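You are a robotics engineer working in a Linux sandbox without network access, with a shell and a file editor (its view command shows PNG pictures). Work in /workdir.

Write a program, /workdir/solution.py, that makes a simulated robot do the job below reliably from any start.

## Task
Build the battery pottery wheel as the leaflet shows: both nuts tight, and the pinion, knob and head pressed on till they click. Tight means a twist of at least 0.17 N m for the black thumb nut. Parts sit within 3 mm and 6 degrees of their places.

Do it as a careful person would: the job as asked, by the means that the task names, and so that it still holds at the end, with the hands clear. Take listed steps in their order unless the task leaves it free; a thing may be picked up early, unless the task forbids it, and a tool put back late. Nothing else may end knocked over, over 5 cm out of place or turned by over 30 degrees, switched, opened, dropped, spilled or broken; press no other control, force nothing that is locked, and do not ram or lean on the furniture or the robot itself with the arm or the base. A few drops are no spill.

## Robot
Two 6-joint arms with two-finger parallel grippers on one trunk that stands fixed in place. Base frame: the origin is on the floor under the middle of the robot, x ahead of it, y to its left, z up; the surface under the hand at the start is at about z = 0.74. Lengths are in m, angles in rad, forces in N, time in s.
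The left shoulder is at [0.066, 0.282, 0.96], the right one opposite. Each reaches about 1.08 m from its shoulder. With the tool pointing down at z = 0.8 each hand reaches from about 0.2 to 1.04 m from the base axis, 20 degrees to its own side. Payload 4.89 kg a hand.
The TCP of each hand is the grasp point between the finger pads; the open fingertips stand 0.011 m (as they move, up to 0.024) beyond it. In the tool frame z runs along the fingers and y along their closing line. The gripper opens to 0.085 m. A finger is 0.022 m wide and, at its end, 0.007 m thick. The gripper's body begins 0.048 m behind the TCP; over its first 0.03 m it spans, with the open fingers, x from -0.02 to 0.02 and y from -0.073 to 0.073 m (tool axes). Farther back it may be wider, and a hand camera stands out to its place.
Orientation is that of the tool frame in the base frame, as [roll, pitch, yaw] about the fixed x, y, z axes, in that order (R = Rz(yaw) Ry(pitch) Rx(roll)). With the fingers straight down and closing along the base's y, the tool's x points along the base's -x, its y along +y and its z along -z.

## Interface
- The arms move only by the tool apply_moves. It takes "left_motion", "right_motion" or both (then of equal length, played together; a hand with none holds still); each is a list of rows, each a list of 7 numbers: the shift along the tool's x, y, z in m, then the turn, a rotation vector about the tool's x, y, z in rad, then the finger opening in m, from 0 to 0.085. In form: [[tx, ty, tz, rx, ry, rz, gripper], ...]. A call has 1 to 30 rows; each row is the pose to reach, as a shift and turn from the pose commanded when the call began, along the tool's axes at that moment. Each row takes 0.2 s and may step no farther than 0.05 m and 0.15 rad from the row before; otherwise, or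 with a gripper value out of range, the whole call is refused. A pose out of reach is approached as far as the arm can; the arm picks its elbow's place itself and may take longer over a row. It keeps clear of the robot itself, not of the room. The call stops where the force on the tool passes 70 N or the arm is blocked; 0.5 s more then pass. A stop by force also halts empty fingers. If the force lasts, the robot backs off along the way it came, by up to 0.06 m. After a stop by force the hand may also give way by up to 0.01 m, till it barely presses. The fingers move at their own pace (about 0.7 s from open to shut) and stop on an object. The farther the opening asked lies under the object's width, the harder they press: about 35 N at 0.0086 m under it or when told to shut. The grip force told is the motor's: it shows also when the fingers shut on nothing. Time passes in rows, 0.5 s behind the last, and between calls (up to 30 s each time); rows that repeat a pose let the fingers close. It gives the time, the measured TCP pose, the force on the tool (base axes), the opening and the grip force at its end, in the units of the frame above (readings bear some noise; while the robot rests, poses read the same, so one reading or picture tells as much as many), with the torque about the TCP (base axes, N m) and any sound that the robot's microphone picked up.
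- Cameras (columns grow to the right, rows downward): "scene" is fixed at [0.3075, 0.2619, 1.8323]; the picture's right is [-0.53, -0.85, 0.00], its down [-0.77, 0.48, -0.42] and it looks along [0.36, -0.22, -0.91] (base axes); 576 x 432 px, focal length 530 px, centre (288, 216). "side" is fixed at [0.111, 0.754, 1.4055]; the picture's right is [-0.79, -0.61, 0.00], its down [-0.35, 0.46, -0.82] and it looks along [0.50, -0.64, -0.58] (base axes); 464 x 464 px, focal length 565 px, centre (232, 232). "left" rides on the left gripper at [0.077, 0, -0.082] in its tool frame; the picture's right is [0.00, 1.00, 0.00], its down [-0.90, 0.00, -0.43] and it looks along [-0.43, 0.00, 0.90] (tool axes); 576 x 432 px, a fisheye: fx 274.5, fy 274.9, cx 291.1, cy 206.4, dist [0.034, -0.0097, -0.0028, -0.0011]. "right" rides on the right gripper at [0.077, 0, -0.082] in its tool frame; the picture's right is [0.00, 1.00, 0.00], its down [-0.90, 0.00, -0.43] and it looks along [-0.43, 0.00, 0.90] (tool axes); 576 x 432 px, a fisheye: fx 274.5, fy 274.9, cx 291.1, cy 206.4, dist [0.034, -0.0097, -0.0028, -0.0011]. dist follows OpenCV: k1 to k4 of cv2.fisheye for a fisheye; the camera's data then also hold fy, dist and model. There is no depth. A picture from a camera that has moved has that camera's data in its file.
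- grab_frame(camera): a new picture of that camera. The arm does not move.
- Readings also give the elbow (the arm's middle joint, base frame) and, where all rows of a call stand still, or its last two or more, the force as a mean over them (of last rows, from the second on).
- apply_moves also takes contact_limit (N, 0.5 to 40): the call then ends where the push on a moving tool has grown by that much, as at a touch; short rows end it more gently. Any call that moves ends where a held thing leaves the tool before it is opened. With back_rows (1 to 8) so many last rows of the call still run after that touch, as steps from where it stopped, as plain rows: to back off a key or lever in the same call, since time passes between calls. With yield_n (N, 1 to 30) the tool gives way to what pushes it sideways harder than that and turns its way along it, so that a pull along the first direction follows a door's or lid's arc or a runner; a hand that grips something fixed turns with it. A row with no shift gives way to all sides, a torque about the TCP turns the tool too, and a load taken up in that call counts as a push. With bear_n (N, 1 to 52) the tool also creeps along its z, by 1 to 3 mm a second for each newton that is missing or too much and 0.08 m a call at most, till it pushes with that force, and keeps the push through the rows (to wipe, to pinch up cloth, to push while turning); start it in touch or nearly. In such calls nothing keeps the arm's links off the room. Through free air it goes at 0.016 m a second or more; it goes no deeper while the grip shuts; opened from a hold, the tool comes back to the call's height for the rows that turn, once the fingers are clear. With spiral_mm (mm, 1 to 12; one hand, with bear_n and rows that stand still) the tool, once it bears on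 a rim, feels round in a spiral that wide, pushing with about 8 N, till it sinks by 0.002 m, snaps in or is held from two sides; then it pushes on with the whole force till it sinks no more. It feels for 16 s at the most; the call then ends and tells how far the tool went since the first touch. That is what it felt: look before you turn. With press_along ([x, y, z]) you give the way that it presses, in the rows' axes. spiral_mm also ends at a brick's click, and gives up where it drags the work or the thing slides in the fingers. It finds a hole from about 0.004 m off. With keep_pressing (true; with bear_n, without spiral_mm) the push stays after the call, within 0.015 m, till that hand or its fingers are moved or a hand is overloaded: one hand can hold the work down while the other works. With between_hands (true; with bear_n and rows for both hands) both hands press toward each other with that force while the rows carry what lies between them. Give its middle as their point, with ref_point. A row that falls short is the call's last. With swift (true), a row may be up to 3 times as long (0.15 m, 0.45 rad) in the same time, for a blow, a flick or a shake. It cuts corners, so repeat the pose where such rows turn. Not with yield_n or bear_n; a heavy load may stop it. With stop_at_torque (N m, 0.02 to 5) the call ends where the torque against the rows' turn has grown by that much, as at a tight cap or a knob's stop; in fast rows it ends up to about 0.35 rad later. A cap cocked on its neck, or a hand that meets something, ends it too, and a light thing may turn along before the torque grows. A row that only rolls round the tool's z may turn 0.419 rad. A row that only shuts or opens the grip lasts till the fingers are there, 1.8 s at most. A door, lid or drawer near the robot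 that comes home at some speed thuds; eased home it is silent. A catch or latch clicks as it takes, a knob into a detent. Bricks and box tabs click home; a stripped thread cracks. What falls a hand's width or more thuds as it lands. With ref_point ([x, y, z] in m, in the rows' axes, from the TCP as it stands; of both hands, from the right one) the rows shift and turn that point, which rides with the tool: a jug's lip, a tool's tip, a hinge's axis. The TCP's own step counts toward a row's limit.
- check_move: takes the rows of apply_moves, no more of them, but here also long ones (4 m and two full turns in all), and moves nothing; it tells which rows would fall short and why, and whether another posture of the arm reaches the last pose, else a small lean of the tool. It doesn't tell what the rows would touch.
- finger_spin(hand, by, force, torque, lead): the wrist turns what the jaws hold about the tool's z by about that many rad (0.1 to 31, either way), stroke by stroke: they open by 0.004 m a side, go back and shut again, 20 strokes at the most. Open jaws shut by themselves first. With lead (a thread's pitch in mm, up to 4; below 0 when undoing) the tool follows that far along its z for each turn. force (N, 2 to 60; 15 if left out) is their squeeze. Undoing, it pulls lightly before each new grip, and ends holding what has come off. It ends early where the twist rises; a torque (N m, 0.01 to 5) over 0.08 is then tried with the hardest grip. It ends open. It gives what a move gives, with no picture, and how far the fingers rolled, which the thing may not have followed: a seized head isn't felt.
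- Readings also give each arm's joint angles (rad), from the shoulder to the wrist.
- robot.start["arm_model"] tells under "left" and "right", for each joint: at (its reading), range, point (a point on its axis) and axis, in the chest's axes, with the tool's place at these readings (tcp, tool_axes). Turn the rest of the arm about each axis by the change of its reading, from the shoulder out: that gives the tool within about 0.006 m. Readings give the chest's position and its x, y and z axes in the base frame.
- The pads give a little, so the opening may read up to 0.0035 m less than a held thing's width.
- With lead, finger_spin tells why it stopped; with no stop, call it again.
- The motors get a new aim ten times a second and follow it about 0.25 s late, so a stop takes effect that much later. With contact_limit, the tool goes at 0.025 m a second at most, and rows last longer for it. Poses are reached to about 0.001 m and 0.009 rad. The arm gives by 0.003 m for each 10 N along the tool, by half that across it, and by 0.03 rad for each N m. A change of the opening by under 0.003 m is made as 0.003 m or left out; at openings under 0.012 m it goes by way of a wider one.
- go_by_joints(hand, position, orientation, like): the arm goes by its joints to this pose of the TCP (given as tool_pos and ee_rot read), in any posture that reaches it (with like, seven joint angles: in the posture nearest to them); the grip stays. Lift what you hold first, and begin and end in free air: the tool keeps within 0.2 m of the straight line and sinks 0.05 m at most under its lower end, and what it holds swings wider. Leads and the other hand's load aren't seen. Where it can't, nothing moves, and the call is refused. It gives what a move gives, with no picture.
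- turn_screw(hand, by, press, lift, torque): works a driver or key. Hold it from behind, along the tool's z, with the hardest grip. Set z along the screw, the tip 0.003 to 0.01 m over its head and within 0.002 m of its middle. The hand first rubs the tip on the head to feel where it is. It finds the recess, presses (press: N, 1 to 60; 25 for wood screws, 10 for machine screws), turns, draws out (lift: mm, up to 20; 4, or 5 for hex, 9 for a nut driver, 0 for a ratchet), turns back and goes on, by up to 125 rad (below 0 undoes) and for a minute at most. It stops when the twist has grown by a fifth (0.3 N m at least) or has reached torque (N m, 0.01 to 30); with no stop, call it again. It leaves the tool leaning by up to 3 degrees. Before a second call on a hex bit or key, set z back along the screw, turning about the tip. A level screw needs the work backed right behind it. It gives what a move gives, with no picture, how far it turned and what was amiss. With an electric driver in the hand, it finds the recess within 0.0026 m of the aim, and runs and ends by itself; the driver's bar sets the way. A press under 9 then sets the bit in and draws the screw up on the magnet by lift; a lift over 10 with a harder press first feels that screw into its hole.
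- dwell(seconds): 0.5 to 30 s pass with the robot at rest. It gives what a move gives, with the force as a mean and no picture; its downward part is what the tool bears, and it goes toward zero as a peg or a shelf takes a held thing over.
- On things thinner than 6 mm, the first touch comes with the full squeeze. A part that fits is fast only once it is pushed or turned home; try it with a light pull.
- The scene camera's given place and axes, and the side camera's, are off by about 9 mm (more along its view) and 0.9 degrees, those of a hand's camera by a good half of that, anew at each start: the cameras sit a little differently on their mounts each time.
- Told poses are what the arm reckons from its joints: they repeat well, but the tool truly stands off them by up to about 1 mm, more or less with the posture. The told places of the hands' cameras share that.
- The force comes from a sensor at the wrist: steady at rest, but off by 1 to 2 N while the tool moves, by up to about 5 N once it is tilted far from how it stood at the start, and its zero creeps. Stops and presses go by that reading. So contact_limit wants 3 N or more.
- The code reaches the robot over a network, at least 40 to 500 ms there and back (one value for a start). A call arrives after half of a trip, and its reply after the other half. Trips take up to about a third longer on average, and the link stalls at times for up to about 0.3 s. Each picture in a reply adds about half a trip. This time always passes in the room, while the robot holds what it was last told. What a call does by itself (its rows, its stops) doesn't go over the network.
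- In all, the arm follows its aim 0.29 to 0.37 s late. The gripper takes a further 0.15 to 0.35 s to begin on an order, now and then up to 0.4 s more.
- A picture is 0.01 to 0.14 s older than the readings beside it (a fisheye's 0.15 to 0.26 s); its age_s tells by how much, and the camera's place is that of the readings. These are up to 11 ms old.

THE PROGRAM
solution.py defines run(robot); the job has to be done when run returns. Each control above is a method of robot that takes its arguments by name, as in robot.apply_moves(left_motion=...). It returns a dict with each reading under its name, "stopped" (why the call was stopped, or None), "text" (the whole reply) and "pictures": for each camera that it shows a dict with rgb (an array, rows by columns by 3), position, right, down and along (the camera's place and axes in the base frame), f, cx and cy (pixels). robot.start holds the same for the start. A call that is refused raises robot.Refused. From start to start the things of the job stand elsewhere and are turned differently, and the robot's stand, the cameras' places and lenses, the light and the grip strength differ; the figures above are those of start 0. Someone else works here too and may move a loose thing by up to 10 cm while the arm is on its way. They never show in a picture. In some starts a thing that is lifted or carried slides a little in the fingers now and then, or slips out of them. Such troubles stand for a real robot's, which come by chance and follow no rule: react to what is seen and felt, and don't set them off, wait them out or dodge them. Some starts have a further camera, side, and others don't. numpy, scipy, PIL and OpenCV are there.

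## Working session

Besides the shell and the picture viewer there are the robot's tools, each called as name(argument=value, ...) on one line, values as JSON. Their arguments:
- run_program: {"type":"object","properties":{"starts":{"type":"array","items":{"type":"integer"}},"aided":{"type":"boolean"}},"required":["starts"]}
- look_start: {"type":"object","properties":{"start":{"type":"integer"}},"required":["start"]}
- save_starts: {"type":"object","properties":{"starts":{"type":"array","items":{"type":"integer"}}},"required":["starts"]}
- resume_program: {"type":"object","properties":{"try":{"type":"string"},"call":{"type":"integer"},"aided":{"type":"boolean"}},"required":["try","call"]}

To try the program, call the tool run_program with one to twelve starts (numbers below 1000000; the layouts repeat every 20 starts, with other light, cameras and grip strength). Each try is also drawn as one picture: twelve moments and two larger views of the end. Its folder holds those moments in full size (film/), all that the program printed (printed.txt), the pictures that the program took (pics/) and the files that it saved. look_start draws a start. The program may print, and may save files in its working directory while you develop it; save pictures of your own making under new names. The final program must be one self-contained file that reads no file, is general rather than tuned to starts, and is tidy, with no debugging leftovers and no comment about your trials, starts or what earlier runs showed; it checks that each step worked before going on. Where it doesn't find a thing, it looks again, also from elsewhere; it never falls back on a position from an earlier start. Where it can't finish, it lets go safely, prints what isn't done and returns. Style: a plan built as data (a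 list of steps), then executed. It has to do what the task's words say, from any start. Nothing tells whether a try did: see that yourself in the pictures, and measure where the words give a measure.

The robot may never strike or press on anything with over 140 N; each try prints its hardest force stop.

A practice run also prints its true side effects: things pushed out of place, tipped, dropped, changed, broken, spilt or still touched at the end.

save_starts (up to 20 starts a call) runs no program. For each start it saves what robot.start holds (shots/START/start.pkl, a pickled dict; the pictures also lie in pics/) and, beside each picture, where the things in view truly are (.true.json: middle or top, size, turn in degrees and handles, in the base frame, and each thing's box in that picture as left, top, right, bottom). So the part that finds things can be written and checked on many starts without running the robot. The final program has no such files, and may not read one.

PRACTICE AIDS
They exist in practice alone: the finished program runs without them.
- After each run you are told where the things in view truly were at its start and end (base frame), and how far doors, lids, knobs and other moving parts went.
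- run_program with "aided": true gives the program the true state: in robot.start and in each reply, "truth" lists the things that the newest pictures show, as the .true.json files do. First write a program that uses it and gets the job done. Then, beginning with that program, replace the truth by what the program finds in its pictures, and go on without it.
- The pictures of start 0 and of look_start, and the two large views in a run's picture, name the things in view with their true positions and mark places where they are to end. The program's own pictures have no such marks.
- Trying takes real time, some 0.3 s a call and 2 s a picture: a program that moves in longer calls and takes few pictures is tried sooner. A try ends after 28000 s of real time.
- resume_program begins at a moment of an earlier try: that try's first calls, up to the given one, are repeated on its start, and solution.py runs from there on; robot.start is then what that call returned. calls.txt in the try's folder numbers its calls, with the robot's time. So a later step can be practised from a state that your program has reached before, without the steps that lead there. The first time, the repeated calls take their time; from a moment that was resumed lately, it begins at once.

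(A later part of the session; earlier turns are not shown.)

```bash
cd /workdir; cat dev/src/70_builder.py
```

```text
# ---------------------------------------------------------------- doing the job

TRIES = 16
CARRY_HEIGHT = 0.08         # over the table; clears every loose part
PUSH_FIT = 22               # N; with much more, a part slides in the fingers
MOST_ASKEW = 5.2 * DEG      # that a part may sit in its place
SNUG = 2 * MM               # by which the post is pushed toward the head and down, more than its play
NUT_TORQUE = 0.24
NUT_RUN = 38                # rad that a nut turns from the top of its stud until it is tight


class Builder:
    def __init__(self, robot):
        self.robot = robot
        self.hands = [Hand(robot, name) for name in ('left', 'right')]
        self.bench = Bench()
        self.setbacks = 0       # in the present step
        self.slipped = []       # widths of the holds that have failed on the part that is being stood up

    # Moving about.

    def travel(self, hand, target):
        """Goes to a pose by the lowest way that is clear, with the other hand out of the way."""
        for other in self.hands:
            if other is not hand and target is not hand.rest and apart(other.pose, other.rest) > 0.02:
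                self.travel(other, other.rest)
        points, ends, opening = self.bench.points(), (hand.pose, target), max(hand.opening, hand.width)
        leaning = max(pose[2, 2] for pose in ends) > -np.cos(20 * DEG)

        def way_at(height):
            corners = [raised(pose, height - pose[2, 3]) for pose in ends]
            corners[1:1] = [plumb(corner) for corner in corners if leaning]
            corners = [hand.nearest_reached(corner) for corner in corners]
            legs = [hand.between(a, b, 0.015) for a, b in zip(corners, corners[1:])]
            return corners, sum(legs, corners[:1])

        def underside(pose):
            under_load = over_table(hand.load.part.bounds, pose @ hand.load.held) if hand.load else 1
            return min(over_table(gripper(opening) + CAMERA_AND_WRIST, pose), under_load)

        lowest, best = max(pose[2, 3] for pose in ends), (-np.inf, None)
        if leaning or apart(*ends) > 0.015:
            lowest += max(0, CARRY_HEIGHT - min(map(underside, way_at(lowest)[1])))
        for height in lowest + np.arange(0, 0.2, 0.02):
            corners, way = way_at(height)
            best = max(best, (min(hand.free_room(pose, points) for pose in way), corners), key=lambda choice: choice[0])
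            if best[0] > 15 * MM:
                break
        stops = [*best[1], target]
        hand.go(*[stop for stop, before in zip(stops, [hand.pose] + stops) if norm(stop - before) > 1e-6] or [target],
                step=0.028 if hand.load else 0.047)

    def look_from(self, hand, pose):
        """A view from a pose, or from as near to it as the hand can safely come."""
        points, pose = self.bench.points(), hand.nearest_reached(pose)
        while hand.free_room(pose, points) < (8 if hand.load else 15) * MM and pose[2, 3] < TABLE + 0.35:
            pose = hand.nearest_reached(raised(pose, 0.01))
        self.travel(hand, pose)
        return hand.look()

    # Looking.

    def sweep(self, hand, shift=0.0):
        """Views of a hand's half of the table from high up."""
        hand.opening = WIDE_OPEN
        return [self.look_from(hand, frame((x - shift, (y - 2 * shift) * hand.side, 1.04), tool_axes(5 * shift)))
                for x, y in ((0.57, 0.4), (0.78, 0.4), (0.78, 0.12), (0.57, 0.12))]

    def inspect(self, point, distance):
        """Views of a point from three sides."""
        hand = min(self.hands,
                   key=lambda hand: norm(hand.shoulder - point) + 0.1 * (apart(hand.pose, hand.rest) < 0.02))
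        hand.opening = WIDE_OPEN
        return [self.look_from(hand, backed(frame(point, tool_axes(hand.outward(point) + turn * DEG)), distance))
                for turn in (-85, 0, 85)]

    def calibrate(self, hand, views):
        """Finds how the hand's camera sits on its mount, with further views of the chassis from three sides."""
        middle = raised(self.bench.loose[CHASSIS], 15 * MM)[:3, 3]
        for turn, lean in ((-75, -10), (0, 20), (75, 0)):
            axes = tool_axes(hand.outward(middle) + turn * DEG, lean * DEG)
            views.append(self.look_from(hand, frame(middle - axes @ [-0.018, 0, 0.117], axes)))
        pose, support = fit(views, [(CHASSIS.solids, self.bench.loose[CHASSIS])], [0.01, 0.01, MM, 0, 0, 0.1],
                            reaches=(10, 8, 6, 4, 3, 2, 1.5, 1, 1), mount_spread=[0.005, 0.005, 0.01] + [0.012] * 3)
        note('calibrated', hand.name, support, inv(views[0].told) @ views[0].pose, pose[2, 3] - TABLE)
        if support < 0.4:
            raise Trouble('the chassis did not stay where it was seen')
        error = pose[2, 3] - TABLE
        hand.mount, hand.height_error = inv(views[0].told) @ views[0].pose, hand.height_error + error
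        hand.pose, self.bench.loose[CHASSIS] = raised(hand.pose, -error), raised(pose, -error)
        for view in views:
            view.pose = raised(view.pose, -error)

    def survey(self):
        """Calibrates both cameras and finds everything on the table."""
        bench, views = self.bench, []
        for hand in self.hands:
            for attempt in range(3):
                own = self.sweep(hand, 0.03 * attempt)
                bench.table = table_outline(views + own)
                bench.loose.pop(CHASSIS, None)
                bench.find_standing(own, [part for part in (CHASSIS, LEAFLET) if part not in bench.loose])
                if CHASSIS in bench.loose and self.attempt(self.calibrate, hand, own):
                    break
            else:
                raise Hopeless('the chassis was not found')
            views += own
        bench.table = table_outline(views)
        bench.loose.pop(LEAFLET, None)
        bench.find_standing(views, [LEAFLET])
        for _ in range(2):
            bench.find_standing(views, bench.missing())
        self.attempt(self.track_down, views)

    def hunt(self, views, near):
        """Takes a close look at each trace of a missing part that the views show."""
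        bench = self.bench
        if CHASSIS not in bench.loose:
            bench.find_standing(views, [CHASSIS])
        for part in bench.missing() if CHASSIS in bench.loose else ():
            for rating, pose in bench.traces(views, part, 3, near, 0.2)[:2] if part not in bench.loose else ():
                if rating > LIKELY / 3 and part not in bench.loose:
                    point = carry(pose, part.core)
                    bench.identify(self.inspect(point, 0.085 + part.radius), part, point[:2])
                    bench.enter([(rating, pose, part)], 2 * LIKELY)

    def track_down(self, views, near=None):
        """Looks for what is missing, and for what the views show to have left its place."""
        self.hunt(views, near)
        if self.bench.forget_gone(views):
            self.hunt(views, near)

    def search(self, wanted):
        """Looks all over the table and on the wheel, from several places if need be, for the wanted things."""
        bench = self.bench
        for attempt in range(4):
            if not set(wanted) & set(bench.missing()):
                return
            if attempt == 1 and CHASSIS in bench.loose:
                middle = bench.loose[CHASSIS][:3, 3]
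                self.track_down(self.inspect(middle, 0.17), middle[:2])
            else:
                self.track_down([view for hand in self.hands for view in self.sweep(hand, 0.02 * attempt)])
        for part in set(wanted) & set(bench.missing()):
            raise Hopeless(f'the {part.name} was not found')

    # Handling.

    def take(self, part, way):
        """Looks at a part from close by, grips it and measures how it sits in the fingers."""
        bench, hand, known = self.bench, way.hand, self.bench.loose[part]
        hand.opening = way.width + way.play
        self.travel(hand, hand.nearest_reached(clear_of(part, known, way.pick, way.width)))
        view = hand.look()
        rating, pose = (bench.sight([view], part, 0.005, reaches=WIDE_REACHES) if standing(known)
                        else bench.sight([view], part, MM))
        note('see ' + part.name, rating, inv(known) @ pose, show=(view, part, pose))
        if rating < (SURE if standing(known) else LIKELY) / 2 ** self.setbacks:
            raise Lost(part, bench.loose.pop(part))
        turns = part.keyed or not standing(known)
        grip = (pose @ inv(known) if turns else frame((pose - known)[:3, 3])) @ way.pick
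        del bench.loose[part]
        hand.move(backed(clear_of(part, pose, grip, way.width), -HOVER / 2), grip, contact_limit=6)
        if norm((hand.measured - grip)[:3, 3]) > 2.5 * MM or not hand.grip(way.width):
            raise Lost(part, pose)
        view = hand.look()
        pose = fit([view], [(part.solids, pose)], freedom(part, pose, MM, 0.03), bench.around(part, pose))[0]
        hand.load = Load(part, inv(hand.pose) @ pose, hand.width, grip if standing(known) else way.place)
        note('held', 0.0, hand.width, hand.load.held, show=(view, part, pose))

    def release(self, hand):
        load, hand.load = hand.load, None
        hand.set_opening(load.width + FINGER_ROOM)
        hand.withdraw(clear_of(load.part, hand.measured @ load.held, hand.measured, load.width))

    def put_down(self, hand):
        """Puts the held part on the table."""
        load = hand.load
        self.travel(hand, hand.nearest_reached(raised(load.place, 25 * MM)))
        hand.move(raised(load.place, 15 * MM), raised(load.place, -10 * MM), contact_limit=5)
        pose = hand.measured @ load.held
        note('put down', pose[:3, 3] * 1000, float(lean_of(pose) / DEG))
        self.release(hand)
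        if lean_of(pose) > 12 * DEG or load.skewed:
            raise Lost(load.part, pose)
        self.bench.loose[load.part] = upright(*pose[:2, 3], TABLE, yaw_of(pose))

    def follow_slide(self, hand, view):
        """Measures whether the held part has slid down in the fingers, and allows for that."""
        part, pose = hand.load.part, hand.pose @ hand.load.held
        others = self.bench.around(part, pose)
        colour_match(view, part, pose, others)
        fits = [fit([view], [(part.solids, raised(pose, -slide * MM))], [0, 0, 0.003, 0, 0, 0], others)
                for slide in (0, 3, 6)]
        found, support = max(fits, key=lambda result: result[1])
        note('load', *[x for f, s in fits for x in (s, (f[2, 3] - pose[2, 3]) * 1000)], show=(view, part, found))
        if found[2, 3] < pose[2, 3] - 1.5 * MM and support > 0.12:
            hand.load.held = inv(hand.pose) @ found

    def grip_wheel(self, way):
        """Looks at the wheel from close by and grips something on it; gives the pose of that grip."""
        bench, hand, known = self.bench, way.hand, self.bench.loose[CHASSIS]
        hand.opening = way.width + way.play
        self.travel(hand, hand.nearest_reached(backed(way.pick, 0.055)))
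        bench.check_wheel([hand.look()])
        grip = bench.loose[CHASSIS] @ inv(known) @ way.pick
        hand.go(backed(grip, 0.045), grip, contact_limit=6)
        if not hand.grip(way.width):
            raise Trouble('the fingers missed their hold on the wheel')
        return grip

    def leave_wheel(self, way):
        way.hand.set_opening(way.width + way.play)
        way.hand.withdraw(backed(way.hand.pose, 0.055))

    # Putting a part in.

    def way_to_seat(self, step, source):
        points, seat = self.bench.points([step.part]), self.bench.seat(step)
        return cheapest(upright_way(hand, step.part, source, seat, step.rise, lean, points)
                        for hand in self.hands for lean in step.leans)

    def line_up(self, hand, step, place):
        """Brings the held part over its seat; gives the seat as it is measured from there."""
        bench, load, views = self.bench, hand.load, []
        for aside in (step.part.radius + 5 * MM, 0):
            over = raised(bench.seat(step, place @ load.held), step.rise) @ inv(load.held)
            if aside:
                views.append(self.look_from(hand, frame(-aside * plumb(over)[:3, 0]) @ raised(over, 15 * MM)))
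            else:
                self.travel(hand, hand.nearest_reached(over))
                views.append(hand.look())
            self.follow_slide(hand, views[-1])
            views[-1].screens.append((step.part.solids, hand.pose @ load.held))
            if step.part is not COVER or views[-1].shows(carry(bench.loose[CHASSIS], CHASSIS.cloud)).mean() > 0.25:
                bench.check_wheel(views)
        if step.onto is not CHASSIS:
            pose = bench.pose_of(step.onto)
            spread = freedom(step.onto, pose, 0.3 * MM, 0.005)
            pose = fit(views, [(step.onto.solids, pose)], spread, bench.around(step.onto, pose))[0]
            note('onto', inv(bench.pose_of(step.onto)) @ pose)
            bench.mounted[step.onto] = inv(bench.loose[CHASSIS]) @ pose
        seat = bench.seat(step, hand.pose @ load.held)
        hand.move(raised(seat, step.rise - GAP / 2) @ inv(load.held), contact_limit=8)
        return seat

    def lower(self, hand, step, seat):
        """Lowers the held part onto its seat and, if it catches on something, works it in."""
        def height():
            return (hand.measured @ hand.load.held)[2, 3] - seat[2, 3]

        def press(force, **options):
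            hand.bear([hand.pose] * (6 if force > 12 else 4), force, **options)

        def twist():
            reach = 2 * DEG if part.keyed else (part.period or 30) * DEG / 2
            axis = frame(seat[:3, 3])
            hand.bear([axis @ upright(0, 0, 0, share * reach) @ inv(axis) @ hand.pose
                       for share in (0.5, 1, 0.5, 0, -0.5, -1, -0.5, 0)], 6)

        part = step.part
        if not hand.move(raised(seat, -6 * MM) @ inv(hand.load.held), contact_limit=8, step=3 * MM):
            raise Trouble(f'the {part.name} met nothing in its place')
        note('down', inv(seat) @ hand.measured @ hand.load.held)
        if step.finish == 'tighten' and height() < 3 * MM:      # a nut meets the thread only the right way up
            hand.withdraw(raised(hand.measured, step.rise - height()))
            hand.load.held = part.overturned(hand.load.held)
            raise Trouble(f'the {part.name} is upside down')
        remedies = [lambda: press(12), lambda: self.follow_slide(hand, hand.look()), twist,
                    lambda: press(PUSH_FIT if step.finish == 'click' else 12), lambda: press(12, spiral_mm=3)]
        for remedy in remedies:
            if height() > step.slack:
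                remedy()
                note('felt', inv(seat) @ hand.measured @ hand.load.held, hand.heard)
        if height() > (step.rise - GAP - 2 * MM if step.finish == 'click' else step.slack):
            hand.withdraw(raised(hand.measured, step.rise - height()))
            raise Trouble(f'the {part.name} did not go in')

    def straighten(self, step):
        """Grips the post under a sagging arm, aims the arm and sets the post down so that its peg keeps it upright."""
        bench, post, aim = self.bench, step.onto, yaw_of(self.bench.loose[step.part])
        foot = upright(*bench.seat(STEP_OF[post])[:3, 3], aim) @ frame((SNUG, 0, 0))
        setting = foot @ upright(0, 0, -SNUG, yaw_of(bench.seat(step)) - aim) @ inv(foot)
        way = side_way(self.hands, post, foot, bench.points([post]))
        note('straighten', way.cost, way.hand and way.hand.name)
        if way.cost == np.inf:
            raise Trouble(f'no hand can straighten the {post.name}')
        way.hand.move(self.grip_wheel(way) @ inv(way.pick) @ setting @ way.pick, step=MM)
        self.leave_wheel(way)

    def level(self, step):
        """Measures from three sides how the arm sits, and straightens its post until it sits well."""
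        bench, part = self.bench, step.part
        sagging, spread = frame((MM, 0, MM), rot([0, MOST_ASKEW, 0])), np.repeat([0.003, 0.1], 3)
        bench.loose[part] = bench.seat(step) @ sagging
        for attempt in range(6):
            if attempt:
                self.straighten(step)
            views = self.inspect(carry(bench.loose[part], part.middle), 0.12)
            bench.check_wheel(views)
            seat = bench.seat(step)
            rating, pose = rate(views, part, seat @ sagging, spread, bench.around(part, seat), reaches=WIDE_REACHES)
            askew = norm(turn_of(inv(seat) @ pose))
            note('sag', rating, float(askew / DEG), inv(seat) @ pose, __import__('exp').tilts(), show=(views[1], part, pose))
            if rating < LIKELY or apart(pose, seat) > 7 * MM or askew > 3 * MOST_ASKEW:
                raise Lost(part, bench.loose.pop(part))
            bench.loose[part] = pose
            if askew < MOST_ASKEW:
                bench.mounted[part] = inv(bench.loose[CHASSIS]) @ bench.loose.pop(part)
                return
        raise Trouble(f'the {part.name} sags')

    def click(self, hand, part, seat):
        """Presses a part on until it clicks: in the grip, and if that slips, with the fingertips."""
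        if 'snap' not in hand.heard:
            hand.bear([hand.pose] * 6, PUSH_FIT)
        note('pressed', hand.heard)
        self.release(hand)
        if 'snap' not in hand.heard:
            axes = hand.pose[:3, :3]
            corner = (-11 * MM * np.sign(np.round(axes[2, 0], 1)), 0, tip_reach(0))
            touch = frame(carry(seat, (0, 0, part.height)) - axes @ corner, axes)
            hand.set_opening(0)
            hand.move(raised(touch, 10 * MM), raised(touch, -3 * MM), contact_limit=6)
            for force in (20, 30, 40):
                if 'snap' not in hand.heard:
                    hand.bear([hand.pose] * 6, force)
                    note('pressed', force, hand.heard)
            hand.withdraw(raised(touch, HOVER))
            hand.set_opening(part.handles[0].width * MM + FINGER_ROOM)
        if 'snap' not in hand.heard:
            raise Lost(part, seat)

    def spin(self, hand, turn):
        """Turns a nut by the fingers; gives how far they rolled."""
        hand.read(self.robot.finger_spin(hand=hand.name, by=turn, force=20, lead=float(np.sign(turn)),
                                         torque=NUT_TORQUE if turn > 0 else 2 * NUT_TORQUE))
        hand.pose = hand.measured
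        note('spun', hand.reply['fingers rolled'], hand.reply['stopped'], hand.width, hand.reply[f'{hand.name}_finger_force'])
        return abs(float(hand.reply['fingers rolled']))

    def tighten(self, hand, part, seat):
        """Runs a nut down its stud and tightens it."""
        width, hand.load, rolled = hand.load.width, None, 0
        while rolled < 2 * NUT_RUN:
            rolled += self.spin(hand, 25)
            if hand.reply['stopped']:
                break
        tight = 'torque asked for' in hand.reply['text'] and rolled > 0.65 * NUT_RUN
        hand.opening = hand.width
        hand.withdraw(clear_of(part, seat, hand.pose, width))
        if not tight:
            raise Lost(part, seat)

    def unscrew(self, hand):
        """Takes the gripped nut off its stud."""
        load, hand.load = hand.load, None
        for _ in range(4):
            self.spin(hand, -25)
            if hand.width < load.width + 2 * MM:
                hand.load = load
                return
        hand.opening = hand.width
        raise Hopeless('a nut is stuck on its stud')

    def finish(self, hand, step, seat):
        """Takes the held part from over its seat into it, lets go and checks that it is there."""
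        bench, part = self.bench, step.part
        hand.heard = ''
        self.lower(hand, step, seat)
        if step.finish == 'click':
            self.click(hand, part, seat)
        elif step.finish == 'tighten':
            self.tighten(hand, part, seat)
        else:
            self.release(hand)
        if step.finish == 'level':
            return self.level(step)
        view = hand.look()
        bench.mounted[part] = inv(bench.loose[CHASSIS]) @ seat
        if not bench.sight_wheel([view]):
            if step.finish == 'set':
                del bench.mounted[part]
            raise Lost(CHASSIS, bench.loose.pop(CHASSIS))
        rating, pose = bench.sight([view], part, 0.002)
        others = bench.around(part, pose)
        support = fit([view], [(part.solids, pose)], freedom(part, pose, 0.002), others, reaches=(1,))[1]
        note('placed', rating, support, inv(bench.pose_of(part)) @ pose, show=(view, part, pose))
        if (rating > LIKELY / 2 or support > 0.25) and bench.lined_up(step, pose, 2.5 * MM, DEG):
            bench.mounted[part] = inv(bench.loose[CHASSIS]) @ pose
        elif step.finish == 'set':
            del bench.mounted[part]
            raise Lost(part, seat)

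    def restand(self, step, on_stud):
        """Stands a part up at a place from which a hand can take it to its seat."""
        bench, part = self.bench, step.part
        source, points = bench.loose[part], bench.points([part])

        def suits(pose):
            if lean_of(pose) < part.rights * DEG + 0.01:
                return self.way_to_seat(step, upright(*pose[:2, 3], TABLE, yaw_of(pose))).cost < np.inf
            return any(grip_cost(hand, pose @ hold, width, 0.04, points) < np.inf
                       for width, hold in righting_holds(part, tuple(pose[2, :3].round(3))) for hand in self.hands)

        choices = ([(0, part.handles[0].width * MM, hold) for hold in grips(part, np.eye(4), 0)] if on_stud
                   else [(cost + 30 * self.slipped.count(width), width, hold)
                         for cost, width, hold in holds(part, source)])
        way = way_to_table(self.hands, part, source, choices, bench.spots(part, source), points, suits)
        if way.cost == np.inf:
            raise Hopeless(f'no hand can take the {part.name} to its place')
        note('relay', part.name, way.hand.name, way.width, way.play, np.degrees(np.arccos(-way.pick[2, 2])), np.degrees(np.arccos(-way.place[2, 2])), way.place[:3, 3] * 1000)
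        self.slipped.append(way.width)
        self.take(part, way)
        way.hand.load.place = way.place
        if on_stud:
            self.unscrew(way.hand)
        self.put_down(way.hand)
        self.slipped = []

    def pull_wheel(self, seat):
        """Draws the wheel a little nearer, by the cover's boss or by a pillar."""
        bench, chassis = self.bench, self.bench.loose[CHASSIS]
        handles = ([(COVER, bench.pose_of(COVER))] if COVER in bench.mounted else
                   [(PILLAR, chassis @ frame((x * MM, y * MM, 0))) for x, y in STUDS])
        others, points = bench.points([CHASSIS, *bench.mounted]), bench.points([COVER] * (COVER in bench.mounted))
        hand = min(self.hands, key=lambda hand: norm(hand.shoulder - seat[:3, 3]))
        for turn in (0, 25, -25, 50, -50):
            shift = frame(rot([0, 0, hand.outward(seat[:3, 3]) + turn * DEG]) @ (-0.03, 0, 0))
            way = cheapest(upright_way(hand, part, pose, pose, 0, lean, points)
                           for part, pose in handles for lean in LEANS)
            if way.cost < np.inf and clearance(CHASSIS.bounds, shift @ chassis, others) > 4 * MM:
                grip = self.grip_wheel(way)
                hand.move(shift @ grip, contact_limit=15)
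                bench.loose[CHASSIS] = frame((*(hand.measured - grip)[:2, 3], 0)) @ bench.loose[CHASSIS]
                self.leave_wheel(way)
                bench.check_wheel([hand.look()])
                return
        raise Hopeless('the wheel stands out of reach')

    def advance(self, step):
        """Does whatever comes next toward a step."""
        bench, part = self.bench, step.part
        self.search([CHASSIS, part])
        source = bench.loose[part]
        seat = bench.seat(step, source)
        height = source[2, 3] - seat[2, 3]
        entered = bench.lined_up(step, source, 4 * MM, 20 * DEG) and -4 * MM < height < step.rise
        if entered:
            bench.loose[part] = raised(seat, height)
        there = self.way_to_seat(step, seat)
        drops_in = entered and step.finish == 'set'
        if drops_in and height < step.slack and bench.lined_up(step, source, 2.5 * MM, MOST_ASKEW):
            del bench.loose[part]
            bench.mounted[part] = inv(bench.loose[CHASSIS]) @ seat
        elif there.cost == np.inf:
            self.pull_wheel(seat)
        elif entered and step.finish == 'click' or drops_in and self.setbacks % 2:
            there.pick = raised(there.place, height)
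            self.take(part, there)
            self.finish(there.hand, step, seat)
        elif not standing(source) or (way := self.way_to_seat(step, source)).cost == np.inf:
            self.restand(step, entered and step.finish == 'tighten')
        else:
            if part is COVER:       # once it is held, it hides the wheel
                bench.check_wheel([self.look_from(way.hand, raised(way.place, step.rise))])
            note('way', part.name, way.hand.name, way.cost, np.arccos(-way.pick[2, 2]))
            self.take(part, way)
            self.finish(way.hand, step, self.line_up(way.hand, step, way.place))

    # Troubles.

    def free_hands(self):
        """Puts down what the hands hold and draws them back from the work."""
        for hand in self.hands:
            if hand.load:
                self.put_down(hand)
            elif hand.opening == 0 or hand.pose[2, 3] < TABLE + 0.15:
                hand.set_opening(max(hand.opening, hand.width + FINGER_ROOM))
                hand.withdraw(backed(hand.measured, 0.05))

    def attempt(self, action, *arguments):
        """Tries an action. After a trouble, frees the hands and looks for what went astray."""
        troubles = []
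        while len(troubles) < 4:
            try:
                if not troubles:
                    action(*arguments)
                    return True
                self.free_hands()
                for lost in [trouble for trouble in troubles if isinstance(trouble, Lost)][-1:]:
                    self.bench.last_seen[lost.part], near = lost.pose, lost.pose[:2, 3]
                    self.track_down(self.inspect(np.array([*near, TABLE]), 0.2), near)
                return False
            except Trouble as trouble:
                note('TROUBLE', trouble)
                troubles.append(trouble)
        raise Hopeless(str(troubles[-1]))

    def carry_out(self, step):
        self.setbacks, self.slipped = 0, []
        for _ in range(TRIES):
            self.setbacks += not self.attempt(self.advance, step)
            if step.part in self.bench.mounted:
                return
        raise Hopeless(f'the {step.part.name} could not be put in')

    def stand_back(self):
        try:
            self.free_hands()
            for hand in self.hands:
                self.travel(hand, hand.rest)
        except (Trouble, self.robot.Refused) as reason:
            print(f'The hands could not be cleared: {reason}')


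def run(robot):
    builder = Builder(robot)
    try:
        builder.survey()
        for step in PLAN:
            builder.carry_out(step)
    except Exception as reason:     # whatever it was, the hands must let go
        note('STOP', repr(reason), __import__('traceback').format_exc()[-60:], open('trace.txt', 'w').write(__import__('traceback').format_exc()))
        left = [step.part.name for step in PLAN if step.part not in builder.bench.mounted]
        print(f'Stopped: {reason}. Not put in: {", ".join(left)}.')
    else:
        print('The pottery wheel is built.')
    builder.stand_back()
```

```bash
cd /workdir; ls runs/028_start65 runs/028_start65/film; cat runs/028_start65/printed.txt; wc -l runs/028_start65/calls.txt; cut -c1-170 runs/028_start65/calls.txt | sed -n 60,200p
```

```text
runs/028_start65:
calls.txt
film
film.png
pics
printed.txt
solution.py

runs/028_start65/film:
00_0s.png
01_28s.png
02_49s.png
03_110s.png
04_135s.png
05_159s.png
06_194s.png
07_229s.png
08_272s.png
09_376s.png
10_453s.png
11_528s.png
Stopped: the spacer sleeve was not found. Not put in: spacer sleeve, idler gear, spindle gear, cover, speed knob, thumb nut, thumb nut, slip pan, wheel head, guide post, guide arm.
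207 runs/028_start65/calls.txt
60 165.8 s apply_moves
61 166.8 s apply_moves
62 167.1 s grab_frame
63 173.0 s apply_moves
64 177.1 s apply_moves
65 177.3 s grab_frame
66 180.4 s apply_moves
67 181.9 s apply_moves
68 182.1 s grab_frame
69 186.4 s apply_moves
70 186.6 s grab_frame
71 189.4 s apply_moves
72 189.7 s grab_frame
73 191.4 s apply_moves
74 193.5 s apply_moves
75 195.0 s apply_moves
76 196.0 s apply_moves
77 197.1 s apply_moves
78 197.3 s grab_frame
79 200.8 s apply_moves
80 201.1 s grab_frame
81 203.6 s apply_moves
82 205.3 s apply_moves
83 205.6 s grab_frame
84 209.0 s apply_moves
85 209.3 s grab_frame
86 211.7 s apply_moves
87 211.9 s grab_frame
88 213.8 s apply_moves
89 216.1 s apply_moves
90 218.2 s apply_moves
91 220.1 s apply_moves
92 221.1 s apply_moves
93 222.1 s apply_moves
94 222.4 s grab_frame
95 229.3 s apply_moves
96 233.6 s apply_moves
97 233.8 s grab_frame
98 236.1 s apply_moves
99 237.6 s apply_moves
100 237.8 s grab_frame
101 241.1 s apply_moves
102 241.3 s grab_frame
103 243.2 s apply_moves
104 243.5 s grab_frame
105 245.3 s apply_moves
106 249.1 s apply_moves
107 250.9 s apply_moves
108 252.0 s apply_moves
109 253.0 s apply_moves
110 253.3 s grab_frame
111 258.0 s apply_moves
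112 258.2 s grab_frame
113 260.9 s apply_moves
114 262.5 s apply_moves
115 262.8 s grab_frame
116 267.7 s apply_moves
117 267.9 s grab_frame
118 270.0 s apply_moves
119 270.2 s grab_frame
120 272.2 s apply_moves
121 274.1 s apply_moves
122 275.8 s apply_moves
123 276.0 s grab_frame
124 278.8 s apply_moves
125 280.4 s apply_moves
126 282.3 s apply_moves
127 283.3 s apply_moves
128 284.4 s apply_moves
129 284.6 s grab_frame
130 286.5 s apply_moves
131 287.8 s apply_moves
132 288.8 s apply_moves
133 292.1 s apply_moves
134 292.3 s grab_frame
135 296.0 s apply_moves
136 296.2 s grab_frame
137 299.9 s apply_moves
138 300.1 s grab_frame
139 323.0 s apply_moves
140 325.7 s apply_moves
141 325.9 s grab_frame
142 329.2 s apply_moves
143 329.4 s grab_frame
144 332.1 s apply_moves
145 332.3 s grab_frame
146 335.6 s apply_moves
147 335.8 s grab_frame
148 339.4 s apply_moves
149 341.9 s apply_moves
150 342.2 s grab_frame
151 345.5 s apply_moves
152 345.7 s grab_frame
153 349.2 s apply_moves
154 349.4 s grab_frame
155 351.9 s apply_moves
156 352.1 s grab_frame
157 375.7 s apply_moves
158 375.9 s grab_frame
159 379.6 s apply_moves
160 379.8 s grab_frame
161 383.4 s apply_moves
162 383.7 s grab_frame
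163 406.0 s apply_moves
164 407.3 s apply_moves
165 407.5 s grab_frame
166 411.1 s apply_moves
167 411.4 s grab_frame
168 415.0 s apply_moves
169 415.2 s grab_frame
170 428.3 s apply_moves
171 430.9 s apply_moves
172 431.2 s grab_frame
173 433.6 s apply_moves
174 433.9 s grab_frame
175 436.5 s apply_moves
176 436.8 s grab_frame
177 439.2 s apply_moves
178 439.4 s grab_frame
179 443.5 s apply_moves
180 446.1 s apply_moves
181 446.4 s grab_frame
182 449.6 s apply_moves
183 449.9 s grab_frame
184 453.4 s apply_moves
185 453.6 s grab_frame
186 456.0 s apply_moves
187 456.3 s grab_frame
188 477.9 s apply_moves
189 480.6 s apply_moves
190 480.9 s grab_frame
191 483.3 s apply_moves
192 483.6 s grab_frame
193 486.2 s apply_moves
194 486.4 s grab_frame
195 488.9 s apply_moves
196 489.1 s grab_frame
197 493.1 s apply_moves
198 495.8 s apply_moves
199 496.1 s grab_frame
200 498.5 s apply_moves
```

```bash
cd /workdir; cat dev/src/20_parts.py; cat dev/harness.py; cat dev/exp.py
```

```text
# ---------------------------------------------------------------- the parts and the plan

# How each material looks on a level face, on a wall and in glare, where the table looks like WOOD.
WOOD = np.array([176, 130, 89])
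COLOURS = {
    'black': ((88, 80, 72), (38, 30, 24), (110, 102, 95)),
    'grey': ((109, 107, 104), (66, 62, 58), (135, 132, 128)),
    'white': ((252, 246, 238), (170, 148, 122), (290, 285, 275)),
    'steel': ((183, 165, 150), (80, 73, 68), (240, 235, 230)),
    'tin': ((192, 176, 160), (113, 81, 53), (270, 262, 255)),
    'brass': ((220, 168, 64), (105, 60, 8), (265, 265, 205)),
    'red': ((240, 84, 72), (135, 35, 25), (290, 125, 110)),
    'orange': ((250, 130, 72), (165, 66, 24), (265, 180, 130)),
    'yellow': ((238, 196, 60), (155, 105, 15), (280, 245, 115)),
    'green': ((181, 231, 191), (99, 120, 88), (215, 265, 225)),
    'teal': ((74, 177, 172), (42, 100, 88), (115, 220, 212)),
    'blue': ((83, 112, 182), (42, 55, 86), (115, 148, 220)),
    'purple': ((160, 126, 178), (125, 94, 138), (195, 160, 212)),
    'hole': ((25, 35, 25),) * 3,
    'print': ((250, 244, 235), (225, 215, 200), (250, 244, 235)),
}


@dataclass(frozen=True)
class Handle:
    """A place by which the jaws can hold a part."""
    width: float
    height: float           # of its middle
    x: float = 0
    jaws: tuple = None      # allowed directions of the closing line; None is any, and x lies along it


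@dataclass(eq=False)
class Part:
    name: str
    solids: list
    handles: list = ()      # the part is put in by the first of them
    tips: float = 0         # height of the fingertips over the part's foot in that grip
    period: float = 0       # turn after which the part looks the same; 0 if it is round
    reversible: bool = False        # looks the same when it is upside down
    rights: float = 0       # greatest tilt from which it surely falls back on its foot
    rests: tuple = (90,)    # tilts at which it stays lying

    def __post_init__(self):
        above = np.array([0.0, 0.0, 2.0])
        edges = outline(self.solids, above, MM)[0]
        self.low, self.high = edges.min(0), edges.max(0)
        self.middle, self.height = (self.low + self.high) / 2, self.high[2]
        self.radius = norm(edges[:, :2], axis=1).max()
        self.cloud = surface(self.solids, max(4 * MM, self.radius / 16))
        self.colour = self.solids[0].colour
        self.bounds = [box(self.colour, *self.middle[:2] / MM, *(self.high - self.low)[:2] / MM, 0, self.height / MM)]
        body = outline([solid for solid in self.solids if solid.colour == self.colour], above, MM)[0]
        self.core = (body.min(0) + body.max(0)) / 2     # middle of what has the main colour

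    @property
    def keyed(self):
        """Whether the part fits only when it is turned the right way."""
        return self.period > 90

    def overturned(self, pose):
        return pose @ frame((0, 0, self.height), rot([np.pi, 0, 0]))


def socket(radius):
    """The mouth of a hole in the underside of a part."""
    return rod('hole', [(radius, 0)], -0.05)


SPINDLE, IDLER_PIN, MOTOR_RING, CONTROL_POCKET = (-35, 0), (1.8, 17.2), (27.5, 24.05), (62, -30)
BATTERY_POCKET, PEG, STUDS = (10, -36.2), (36.3, 34.1), ((80, 45), (-80, -45))

CHASSIS = Part('chassis', [
    box('grey', 0, 0, 190, 120, 0, 9.8), box('grey', 0, 0, 184, 114, 9.8, 13), box('grey', 0, 0, 184, 114, 13, 15, 2.3),
    *pocket('grey', *BATTERY_POCKET, 50.5, 28.5, 15, 23), box('red', 28.1, -36.2, 12.5, 25.5, 15, 15.2),
    *pocket('grey', *CONTROL_POCKET, 32.5, 26.3, 15, 21.7), rod('grey', [(16.2, 23)], 15, 13.6, MOTOR_RING),
    rod('grey', [(9, 34.3)], 15, at=SPINDLE), rod('steel', [(3.9, 65.5)], 34.3, at=SPINDLE),
    rod('steel', [(3, 57)], 15, at=IDLER_PIN),
    *[rod('grey', [(5.9, 62)], 15, at=at) for at in STUDS], *[rod('steel', [(3, 72)], 62, at=at) for at in STUDS],
], period=360)
PILLAR = Part('pillar', [rod('grey', [(5.9, 62)])], [Handle(11.8, 50)], tips=40)
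CONTROL = Part('speed control', [box('blue', 0, 0, 30, 24, 0, 21.3), rod('steel', [(4.1, 50.5), (2.5, 59.5)], 21.3)],
               [Handle(24, 14, jaws=(90,)), Handle(30, 14, jaws=(0,)), Handle(8.2, 38)], tips=9, period=180, rights=30)
BATTERY = Part('battery pack', [box('white', -6, 0, 36, 26, 0, 18), box('red', 18, 0, 12, 26, 0, 18)],
               [Handle(26, 12, jaws=(90,)), Handle(48, 12, jaws=(0,))], tips=10, period=360, reversible=True, rights=35)
MOTOR = Part('motor', [rod('tin', [(12.7, 26.3)]), rod('steel', [(2.1, 36)], 26.3)],
             [Handle(25.6, 17), Handle(25.6, 4), Handle(25.6, 23), Handle(4.2, 33)], tips=12, rights=30)
PINION = Part('pinion', [Gear('red', 10, 6.5, 11.7), rod('red', [(7.35, 16.1)], 8), socket(2.2)],
              [Handle(14.7, 13), Handle(23, 4)], tips=9.5, period=36, rights=40, rests=(115, 180))
BEARING = Part('thrust bearing', [rod('brass', [(12, 9)], bore=4.7)], [Handle(24, 5.5)],
               tips=2, reversible=True, rights=50)
SLEEVE = Part('spacer sleeve', [rod('black', [(7.3, 28)], bore=3.5)],
              [Handle(14.6, 18), Handle(14.6, 3), Handle(14.6, 25)], tips=15, reversible=True, rights=15)
IDLER = Part('idler gear', [Gear('yellow', 16, 13.4, 18.2), rod('yellow', [(8.1, 16.3)], 8, 3.4), socket(3.4)],
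             [Handle(16, 13), Handle(36, 4)], tips=9.5, period=22.5, rights=55, rests=(90, 180))
SPINDLE_GEAR = Part('spindle gear',
                    [Gear('white', 24, 21.4, 25.9), rod('white', [(8, 37.8), (4.9, 47)], 8), socket(4.2)],
                    [Handle(16, 26), Handle(51.5, 4)], tips=22, period=15, rights=50, rests=(118,))
COVER = Part('cover', [
    box('green', 0, 0, 190, 120, 0, 53.7), rod('green', [(16.8, 70)], 53.7, 8.8, SPINDLE),
    rod('green', [(4.6, 68)], 53.7, at=PEG), rod('hole', [(5.55, 53.8)], 53.7, at=CONTROL_POCKET),
    *[rod('hole', [(3.7, 53.8)], 53.7, at=at) for at in STUDS],
], [Handle(34.6, 65, SPINDLE[0], (0, 15, -15, 30, -30, 45, -45))], tips=56, period=360, rights=20)
KNOB = Part('speed knob', [rod('white', [(13, 15)]), socket(2.6)], [Handle(26, 8)], tips=3, rights=40, rests=(90, 180))
NUTS = [Part('thumb nut', [rod('black', [(12.5, 13)], bore=3.3)], [Handle(25, 7)],
             tips=3, reversible=True, rights=45, rests=(90, 180)) for _ in STUDS]
PAN = Part('slip pan', [
    Lathe('purple', [(18.6, 0), (43, 0), (50, 27), (46.8, 27), (40.6, 3),
                     (21.7, 3), (21.7, 13), (18.6, 13), (18.6, 0)]),
], [Handle(43.4, 11), Handle(32, 8, 30.5), Handle(6, 21, 46.5)], tips=5, rights=70, rests=(180,))
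HEAD = Part('wheel head', [rod('orange', [(8, 13), (27.8, 21)]), socket(5)], [Handle(55.6, 17), Handle(16, 6)],
            tips=11.5, rights=10, rests=(33, 90, 180))
POST = Part('guide post', [rod('teal', [(9.3, 46), (5, 62)]), socket(4.9)],
            [Handle(18.6, 32), Handle(18.6, 8), Handle(10, 56)], tips=30, rights=10)
GUIDE_ARM = Part('guide arm', [
    rod('teal', [(10.5, 14)], bore=5.5),
    Prism('teal', [(8.5, -6.35), (45.2, -6.35), (55.7, -2), (55.7, 2), (45.2, 6.35), (8.5, 6.35)], 0, 11.7),
], [Handle(21, 7, 0, (90,)), Handle(12.7, 7, 28, (90,)), Handle(66, 7, 22.6, (0,))],
    tips=3, period=360, rights=30, rests=(90, 177))
LEAFLET = Part('leaflet', [box('print', 0, 0, 272, 410, 0, 260, inset=(135, 0))], period=360)


GAP = 8 * MM                # between a held part and what it is about to meet
LEANS = (0, 8 * DEG, 16 * DEG)      # a tool that leans outward reaches farther


@dataclass(eq=False)
class Step:
    part: Part
    onto: Part              # the part that receives it
    at: tuple               # its place on the chassis
    height: float           # of its foot once it is home
    entry: float            # height at which its foot first meets something
    finish: str = 'set'     # 'set', 'click', 'tighten' or 'level'
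    yaw: float = 0
    meshes: Part = None

    @property
    def seat(self):
        return upright(self.at[0] * MM, self.at[1] * MM, self.height * MM, self.yaw * DEG)

    @property
    def rise(self):
        """Height over the seat from which the part is lowered."""
        return (self.entry - self.height) * MM + GAP

    @property
    def leans(self):
        return (0,) if self.finish == 'tighten' else LEANS

    @property
    def slack(self):
        """Height over the seat below which the part has entered as far as it goes without its finish."""
        return {'click': 4.3, 'tighten': 9}.get(self.finish, 2.8) * MM


TOWARD_HEAD = np.degrees(np.arctan2(SPINDLE[1] - PEG[1], SPINDLE[0] - PEG[0]))

PLAN = [
    Step(CONTROL, CHASSIS, CONTROL_POCKET, 16, 22),
    Step(BATTERY, CHASSIS, BATTERY_POCKET, 16, 23),
    Step(MOTOR, CHASSIS, MOTOR_RING, 16, 23),
    Step(PINION, MOTOR, MOTOR_RING, 44, 52, 'click'),
    Step(BEARING, CHASSIS, SPINDLE, 35, 66),
    Step(SLEEVE, CHASSIS, IDLER_PIN, 16, 59),
    Step(IDLER, CHASSIS, IDLER_PIN, 44, 59, meshes=PINION),
    Step(SPINDLE_GEAR, CHASSIS, SPINDLE, 44, 66, meshes=IDLER),
    Step(COVER, CHASSIS, (0, 0), 10.7, 91),
    Step(KNOB, CONTROL, CONTROL_POCKET, 68, 76, 'click'),
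    Step(NUTS[0], CHASSIS, STUDS[0], 64.5, 72, 'tighten'),
    Step(NUTS[1], CHASSIS, STUDS[1], 64.5, 72, 'tighten'),
    Step(PAN, COVER, SPINDLE, 64.5, 91),
    Step(HEAD, SPINDLE_GEAR, SPINDLE, 82.5, 91, 'click'),
    Step(POST, COVER, PEG, 64.5, 79),
    Step(GUIDE_ARM, POST, PEG, 110.5, 127, 'level', yaw=TOWARD_HEAD),
]
STEP_OF = {step.part: step for step in PLAN}


"""Development wrapper: logs notes, calls and views."""
import os; os.environ['OMP_NUM_THREADS']=os.environ['OPENBLAS_NUM_THREADS']='1'
import sys,pickle,time,traceback; sys.path.insert(0,'/workdir/dev')
import off, wheel, numpy as np, cv2
from off import six
STATE={'clock':0,'n':0,'pics':0,'truth':{}}
ALL=[wheel.CHASSIS,wheel.LEAFLET]+[st.part for st in wheel.PLAN]
def fmt(a):
    if isinstance(a,np.ndarray): return str((six(a) if a.shape==(4,4) else a).round(1)).replace('  ',' ').replace('  ',' ')
    if isinstance(a,float): return f'{a:.4g}' if abs(a)<0.1 else f'{a:.2f}'
    return str(a)[:70]
def note(*a,show=None):
    if a[0]=='found' and STATE['n']>30:
        p=next(q for q in ALL if q.name==a[1]); mid=wheel.carry(a[3],p.middle)
        ts=[t for t in STATE['truth'].values() if off.NAMES.get(t['name']) is p or 'nut' in t['name'] and 'nut' in p.name]
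        if ts:
            t=min(ts,key=lambda t:np.linalg.norm(t['centre']-mid)); a=(*a,'lean',float(np.degrees(wheel.lean_of(a[3]))),'| err',(mid-t['centre'])*1000,'tilt',t.get('tilt'))
    with open('notes.txt','a') as f: f.write(f"[{STATE['n']} {STATE['clock']:.0f}s p{STATE['pics']}] "+' '.join(fmt(x) for x in a)+'\n')
    if show:
        os.makedirs('ov',exist_ok=True); v,p,T=show
        cv2.imwrite(f"ov/{STATE['pics']:03d}_{p.name.replace(' ','')}.jpg",off.overlay(v,p.solids,T,300,margin=14)[...,::-1])
wheel.note=note
class Spy:
    def __init__(s,r): s.r=r; s.start=r.start; s.Refused=r.Refused; s.see(r.start)
    def see(s,o):
        for t in o.get('truth') or []: STATE['truth'][t['name'] if 'nut' not in t['name'] else (round(t['centre'][0],2),round(t['centre'][1],2))]=t
    def __getattr__(s,n):
        def call(**k):
            o=getattr(s.r,n)(**k); STATE['n']+=1; STATE['clock']=o.get('clock',STATE['clock']); s.see(o)
            if n=='grab_frame': STATE['pics']+=1; STATE['last']=o.get('truth')
            else:
                h='left' if 'left_motion' in k or k.get('hand')=='left' else 'right'
                extra=[l for l in o['text'].split('\n') if not l.startswith(('left','right','chest','clock'))]
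                ks=[x for x in o if not x.startswith(('left','right','chest')) and x not in('clock','text','stopped','pictures','truth')]
                with open('calls.log','a') as f: f.write(f"[{STATE['n']} {STATE['clock']:.1f}] {n} {h} { {a:(b if 'motion' not in a else len(b)) for a,b in k.items()} } p={o[h+'_tool_pos']} F={o[h+'_force']} M={o[h+'_wrist_torque']} w={o[h+'_gripper_width']} g={o[h+'_finger_force']} {extra} {ks}\n")
            return o
        return call
VIEWS=[]
_look=wheel.Hand.look
def look(self):
    v=_look(self)
    if self.load:
        for t in STATE.get('last') or []:
            if (off.NAMES.get(t['name']) is self.load.part or 'nut' in t['name'] and 'nut' in self.load.part.name) and t['centre'][2]>0.775 and np.linalg.norm(t['centre']-v.tool[:3,3])<0.08:
                note('   truth in hand',(wheel.carry(np.linalg.inv(v.tool),t['centre'])-wheel.carry(self.load.held,self.load.part.middle))*1000,'tilt',t.get('tilt'))
    VIEWS.append(dict(n=STATE['pics'],call=STATE['n'],hand=self.name,pose=v.pose,told=v.told,tool=v.tool,w=self.width,focal=v.focal,centre=v.centre,dist=v.distortion,truth=STATE.get('last'))); return v
wheel.Hand.look=look
def run(robot,body=None):
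    t0=time.time(); c0=time.process_time()
    try: (body or wheel.run)(Spy(robot))
    except Exception as e: print('EXC',repr(e),traceback.extract_tb(e.__traceback__)[-1][1:3]); traceback.print_exc(file=open('trace.txt','w'))
    pickle.dump(VIEWS,open('views.pkl','wb'))
    print('sim',STATE['clock'],'real',round(time.time()-t0),'cpu',round(time.process_time()-c0),'pics',STATE['pics'])

CK={}
_attempt=wheel.Builder.attempt
def attempt(self,*a):
    b=self.bench
    CK[STATE['n']]=dict(loose={ALL.index(p):T.copy() for p,T in b.loose.items()},mounted={ALL.index(p):T.copy() for p,T in b.mounted.items()},table=b.table,
        hands=[dict(mount=h.mount,height_error=h.height_error,brackets=list(h.brackets),pose=h.pose,opening=h.opening) for h in self.hands],pics=STATE['pics'])
    pickle.dump(CK,open('ck.pkl','wb'))
    return _attempt(self,*a)
wheel.Builder.attempt=attempt
def restore(builder,run,call):
    c=pickle.load(open(f'/workdir/runs/{run}/ck.pkl','rb'))[call]; b=builder.bench
    b.loose={ALL[i]:T for i,T in c['loose'].items()}; b.mounted={ALL[i]:T for i,T in c['mounted'].items()}; b.table=c['table']
    for h,d in zip(builder.hands,c['hands']): h.__dict__.update(d)
    STATE['n']=call; STATE['pics']=c['pics']
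"""Practice drops: the program lets each part go on purpose, to try its recovery."""
import harness, wheel, numpy as np
from wheel import *
from harness import note, STATE
def install(rng,share=1.0,only=None):
    done=set(); orig=Builder.line_up
    def line_up(self,hand,step,place):
        part=step.part
        if part not in done and (only is None or part.name in only):
            done.add(part)
            if rng.random()<share:
                load=hand.load
                over=raised(self.bench.seat(step,place@load.held),step.rise+20*MM)@inv(load.held)
                t=1.0 if rng.random()<0.45 else rng.uniform(0.1,0.95)
                lean=rng.choice([0,0,15,35])*DEG; a=rng.uniform(0,6.28)
                start=hand.pose; way=hand.between(start,over,0.005); tgt=way[int(t*(len(way)-1))].copy()
                tgt[2,3]=max(over[2,3],start[2,3]+0.08); tgt[:2,3]+=rng.uniform(-0.03,0.03,2)
                if part is COVER: lean=0
                tgt[:3,:3]=rot(lean*np.array([np.cos(a),np.sin(a),0]))@tgt[:3,:3]
                pts=self.bench.points()
                while min(hand.room(tgt,load.width+0.012,pts),clearance(part.bounds,tgt@load.held,pts))<0.012: tgt=raised(tgt,0.005)
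                tgt=hand.nearest_reached(tgt)
                self.travel(hand,tgt)
                note('DROP',part.name,float(t),float(lean/DEG),(tgt@load.held)[:3,3]*1000,'in chassis',(inv(self.bench.loose[CHASSIS])@tgt@load.held)[:3,3]*1000)
                hand.load=None; hand.opening=min(0.085,load.width+0.014)
                d=unit(np.r_[(over-start)[:2,3],0])*0.008
                hand.play([hand.nearest_reached(frame(d*k)@tgt) for k in (1,2,3,4)]); hand.set_opening(0)
                hand.load=load; hand.check_hold()
        return orig(self,hand,step,place)
    Builder.line_up=line_up
def steps(builder,last=None):
    for step in PLAN:
        if step.part in builder.bench.mounted: continue
        needs=[p for p in (step.onto,step.meshes,SLEEVE if step.part is IDLER else None,BEARING if step.part is SPINDLE_GEAR else None,COVER if PLAN.index(step)>8 else None) if p not in (None,CHASSIS)]
        if any(p not in builder.bench.mounted for p in needs): print('skip',step.part.name); continue
        try: builder.carry_out(step)
        except (Hopeless,Trouble) as e: note('FAILED',step.part.name,e); print('FAILED',step.part.name,e,STATE['n'])
        if step.part.name==last: break
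    builder.stand_back()
def drops(seed=0,share=1.0,only=None,last=None):
    def body(robot):
        install(np.random.default_rng([seed,int(abs(robot.start['left_tool_pos'][0])*1e4)]),share,only)
        builder=Builder(robot); builder.survey(); steps(builder,last)
    return body
def resume(run,call,last=None,**drop):
    def body(robot):
        if drop: install(np.random.default_rng(drop.pop('seed',0)),**drop)
        builder=Builder(robot); harness.restore(builder,run,call); steps(builder,last)
    return body
def tilts(): 
    return [(t['name'][-4:],t.get('tilt'),round(t['centre'][2]*1000),t.get('yaw')) for t in STATE['last'] or [] if 'guide' in t['name']]
def arms(variants,res=None):
    def body(robot):
        b=Builder(robot); S=STEP_OF; bench=b.bench
        if res: harness.restore(b,*res)
        else:
            b.survey()
            for p in (COVER,*NUTS): b.carry_out(S[p])
        for k,(ps,as_) in enumerate(variants):
            S[POST].snug,S[GUIDE_ARM].snug=ps,as_; note('VARIANT',ps,as_)
            b.carry_out(S[GUIDE_ARM]); t0=tilts()
            if k<2: robot.dwell(seconds=30); robot.dwell(seconds=30); robot.grab_frame(camera='scene')
            print(ps,as_,t0,tilts(),b.setbacks)
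            if k<len(variants)-1:
                bench.unmount(GUIDE_ARM); b.setbacks=2; b.attempt(b.restand,S[GUIDE_ARM],False); bench.unmount(POST)
        b.stand_back()
    return body
def levels(n,res=None):
    def body(robot):
        b=Builder(robot); S=STEP_OF; bench=b.bench; step=S[GUIDE_ARM]
        if res: harness.restore(b,*res)
        else: b.survey()
        for p in (COVER,NUTS[0],PAN,POST,GUIDE_ARM):
            if p not in bench.mounted: b.carry_out(S[p])
        print('first',tilts())
        for k in range(n):
            bench.loose[GUIDE_ARM]=bench.loose[CHASSIS]@bench.mounted.pop(GUIDE_ARM)
            good=wheel.SNUG; wheel.SNUG=-good; note('PROVOKE')
            ok=b.attempt(b.straighten,step); wheel.SNUG=good
            if not (ok and b.attempt(b.level,step)): b.carry_out(step)
            print(tilts())
        b.stand_back()
    return body
def pinch(res,variants,reps=3,turn=-70,side=1):
    def body(robot):
        b=Builder(robot); bench=b.bench; harness.restore(b,*res); step=PLAN[-1]; hand=b.hands[side]; w=18.6*MM; play=10*MM
        def tool(lean,h,depth,snug):
            foot=upright(*bench.seat(STEP_OF[POST])[:3,3],yaw_of(bench.seat(step)))@frame((snug*MM,0,0))
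            return backed(foot@frame((0,0,h*MM),tool_axes(turn*DEG,lean*DEG)),tip_reach(w)-depth*MM)
        def T(): hand.look(); return [(t[1],t[3]) for t in tilts()]
        hand.opening=w+play; b.travel(hand,backed(tool(55,24,6,0),0.055))
        for v in variants:
          hand.go(backed(tool(55,24,6,0),0.055)); bench.check_wheel([hand.look()]); hand.go(backed(tool(55,24,6,0),0.045),tool(55,24,6,0),contact_limit=6)
          for k in range(reps):
            hand.go(tool(55,24,6,-2)); hand.set_opening(0); hand.set_opening(w+play); t0=T()
            *g,mode=v
            st=hand.move(tool(*g[:3],0 if mode=='push' else g[3]),contact_limit=6); idle=hand.force
            if mode=='push': hand.move(tool(*g[:3],g[3]+play/2/MM),step=MM)
            else: hand.set_opening(0)
            f=hand.force-idle; t1=T()
            if mode=='relief': hand.move(frame((*(SG*f)[:2],0))@hand.pose)
            f2=hand.force-idle
            if mode=='push': hand.move(tool(*g[:3],0),step=2*MM)
            else: hand.set_opening(w+play)
            print(v,st or '',t0,f.round(1),t1,f2.round(1),T())
            hand.go(tool(55,24,6,0))
        hand.go(backed(hand.pose,0.055))
    return body
SG=0.2*MM
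def pinch2(res,variants,reps=3,turn=-70,side=1):
    def body(robot):
        b=Builder(robot); bench=b.bench; harness.restore(b,*res); step=PLAN[-1]; hand=b.hands[side]; w=18.6*MM; play=10*MM
        def tool(snug,z=0,back=0,lean=55,h=24,depth=6):
            foot=upright(*bench.seat(STEP_OF[POST])[:3,3],yaw_of(bench.seat(step)))@frame((snug*MM,0,z*MM),rot([0,-back*DEG,0]))
            return backed(foot@frame((0,0,h*MM),tool_axes(turn*DEG,lean*DEG)),tip_reach(w)-depth*MM)
        def T(): hand.look(); return '/'.join(f'{t[1]}' for t in tilts())+f"y{tilts()[-1][3]:.0f}"
        hand.opening=w+play; b.travel(hand,backed(tool(0),0.055))
        for v in variants:
          hand.go(backed(tool(0),0.055)); bench.check_wheel([hand.look()]); hand.go(backed(tool(0),0.045),tool(0),contact_limit=6)
          for k in range(reps):
            hand.go(tool(-2)); hand.set_opening(0); hand.set_opening(w+play); out=[T()]
            hand.go(tool(*v[0])); idle=hand.force; hand.set_opening(0)
            for m in v[1:]: hand.move(tool(*m),step=MM)
            out+=[(hand.force-idle).round(0),T()]
            hand.set_opening(w+play)
            print(v if k==0 else '',*out,T())
            hand.go(tool(0))
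        hand.go(backed(hand.pose,0.055))
    return body
```

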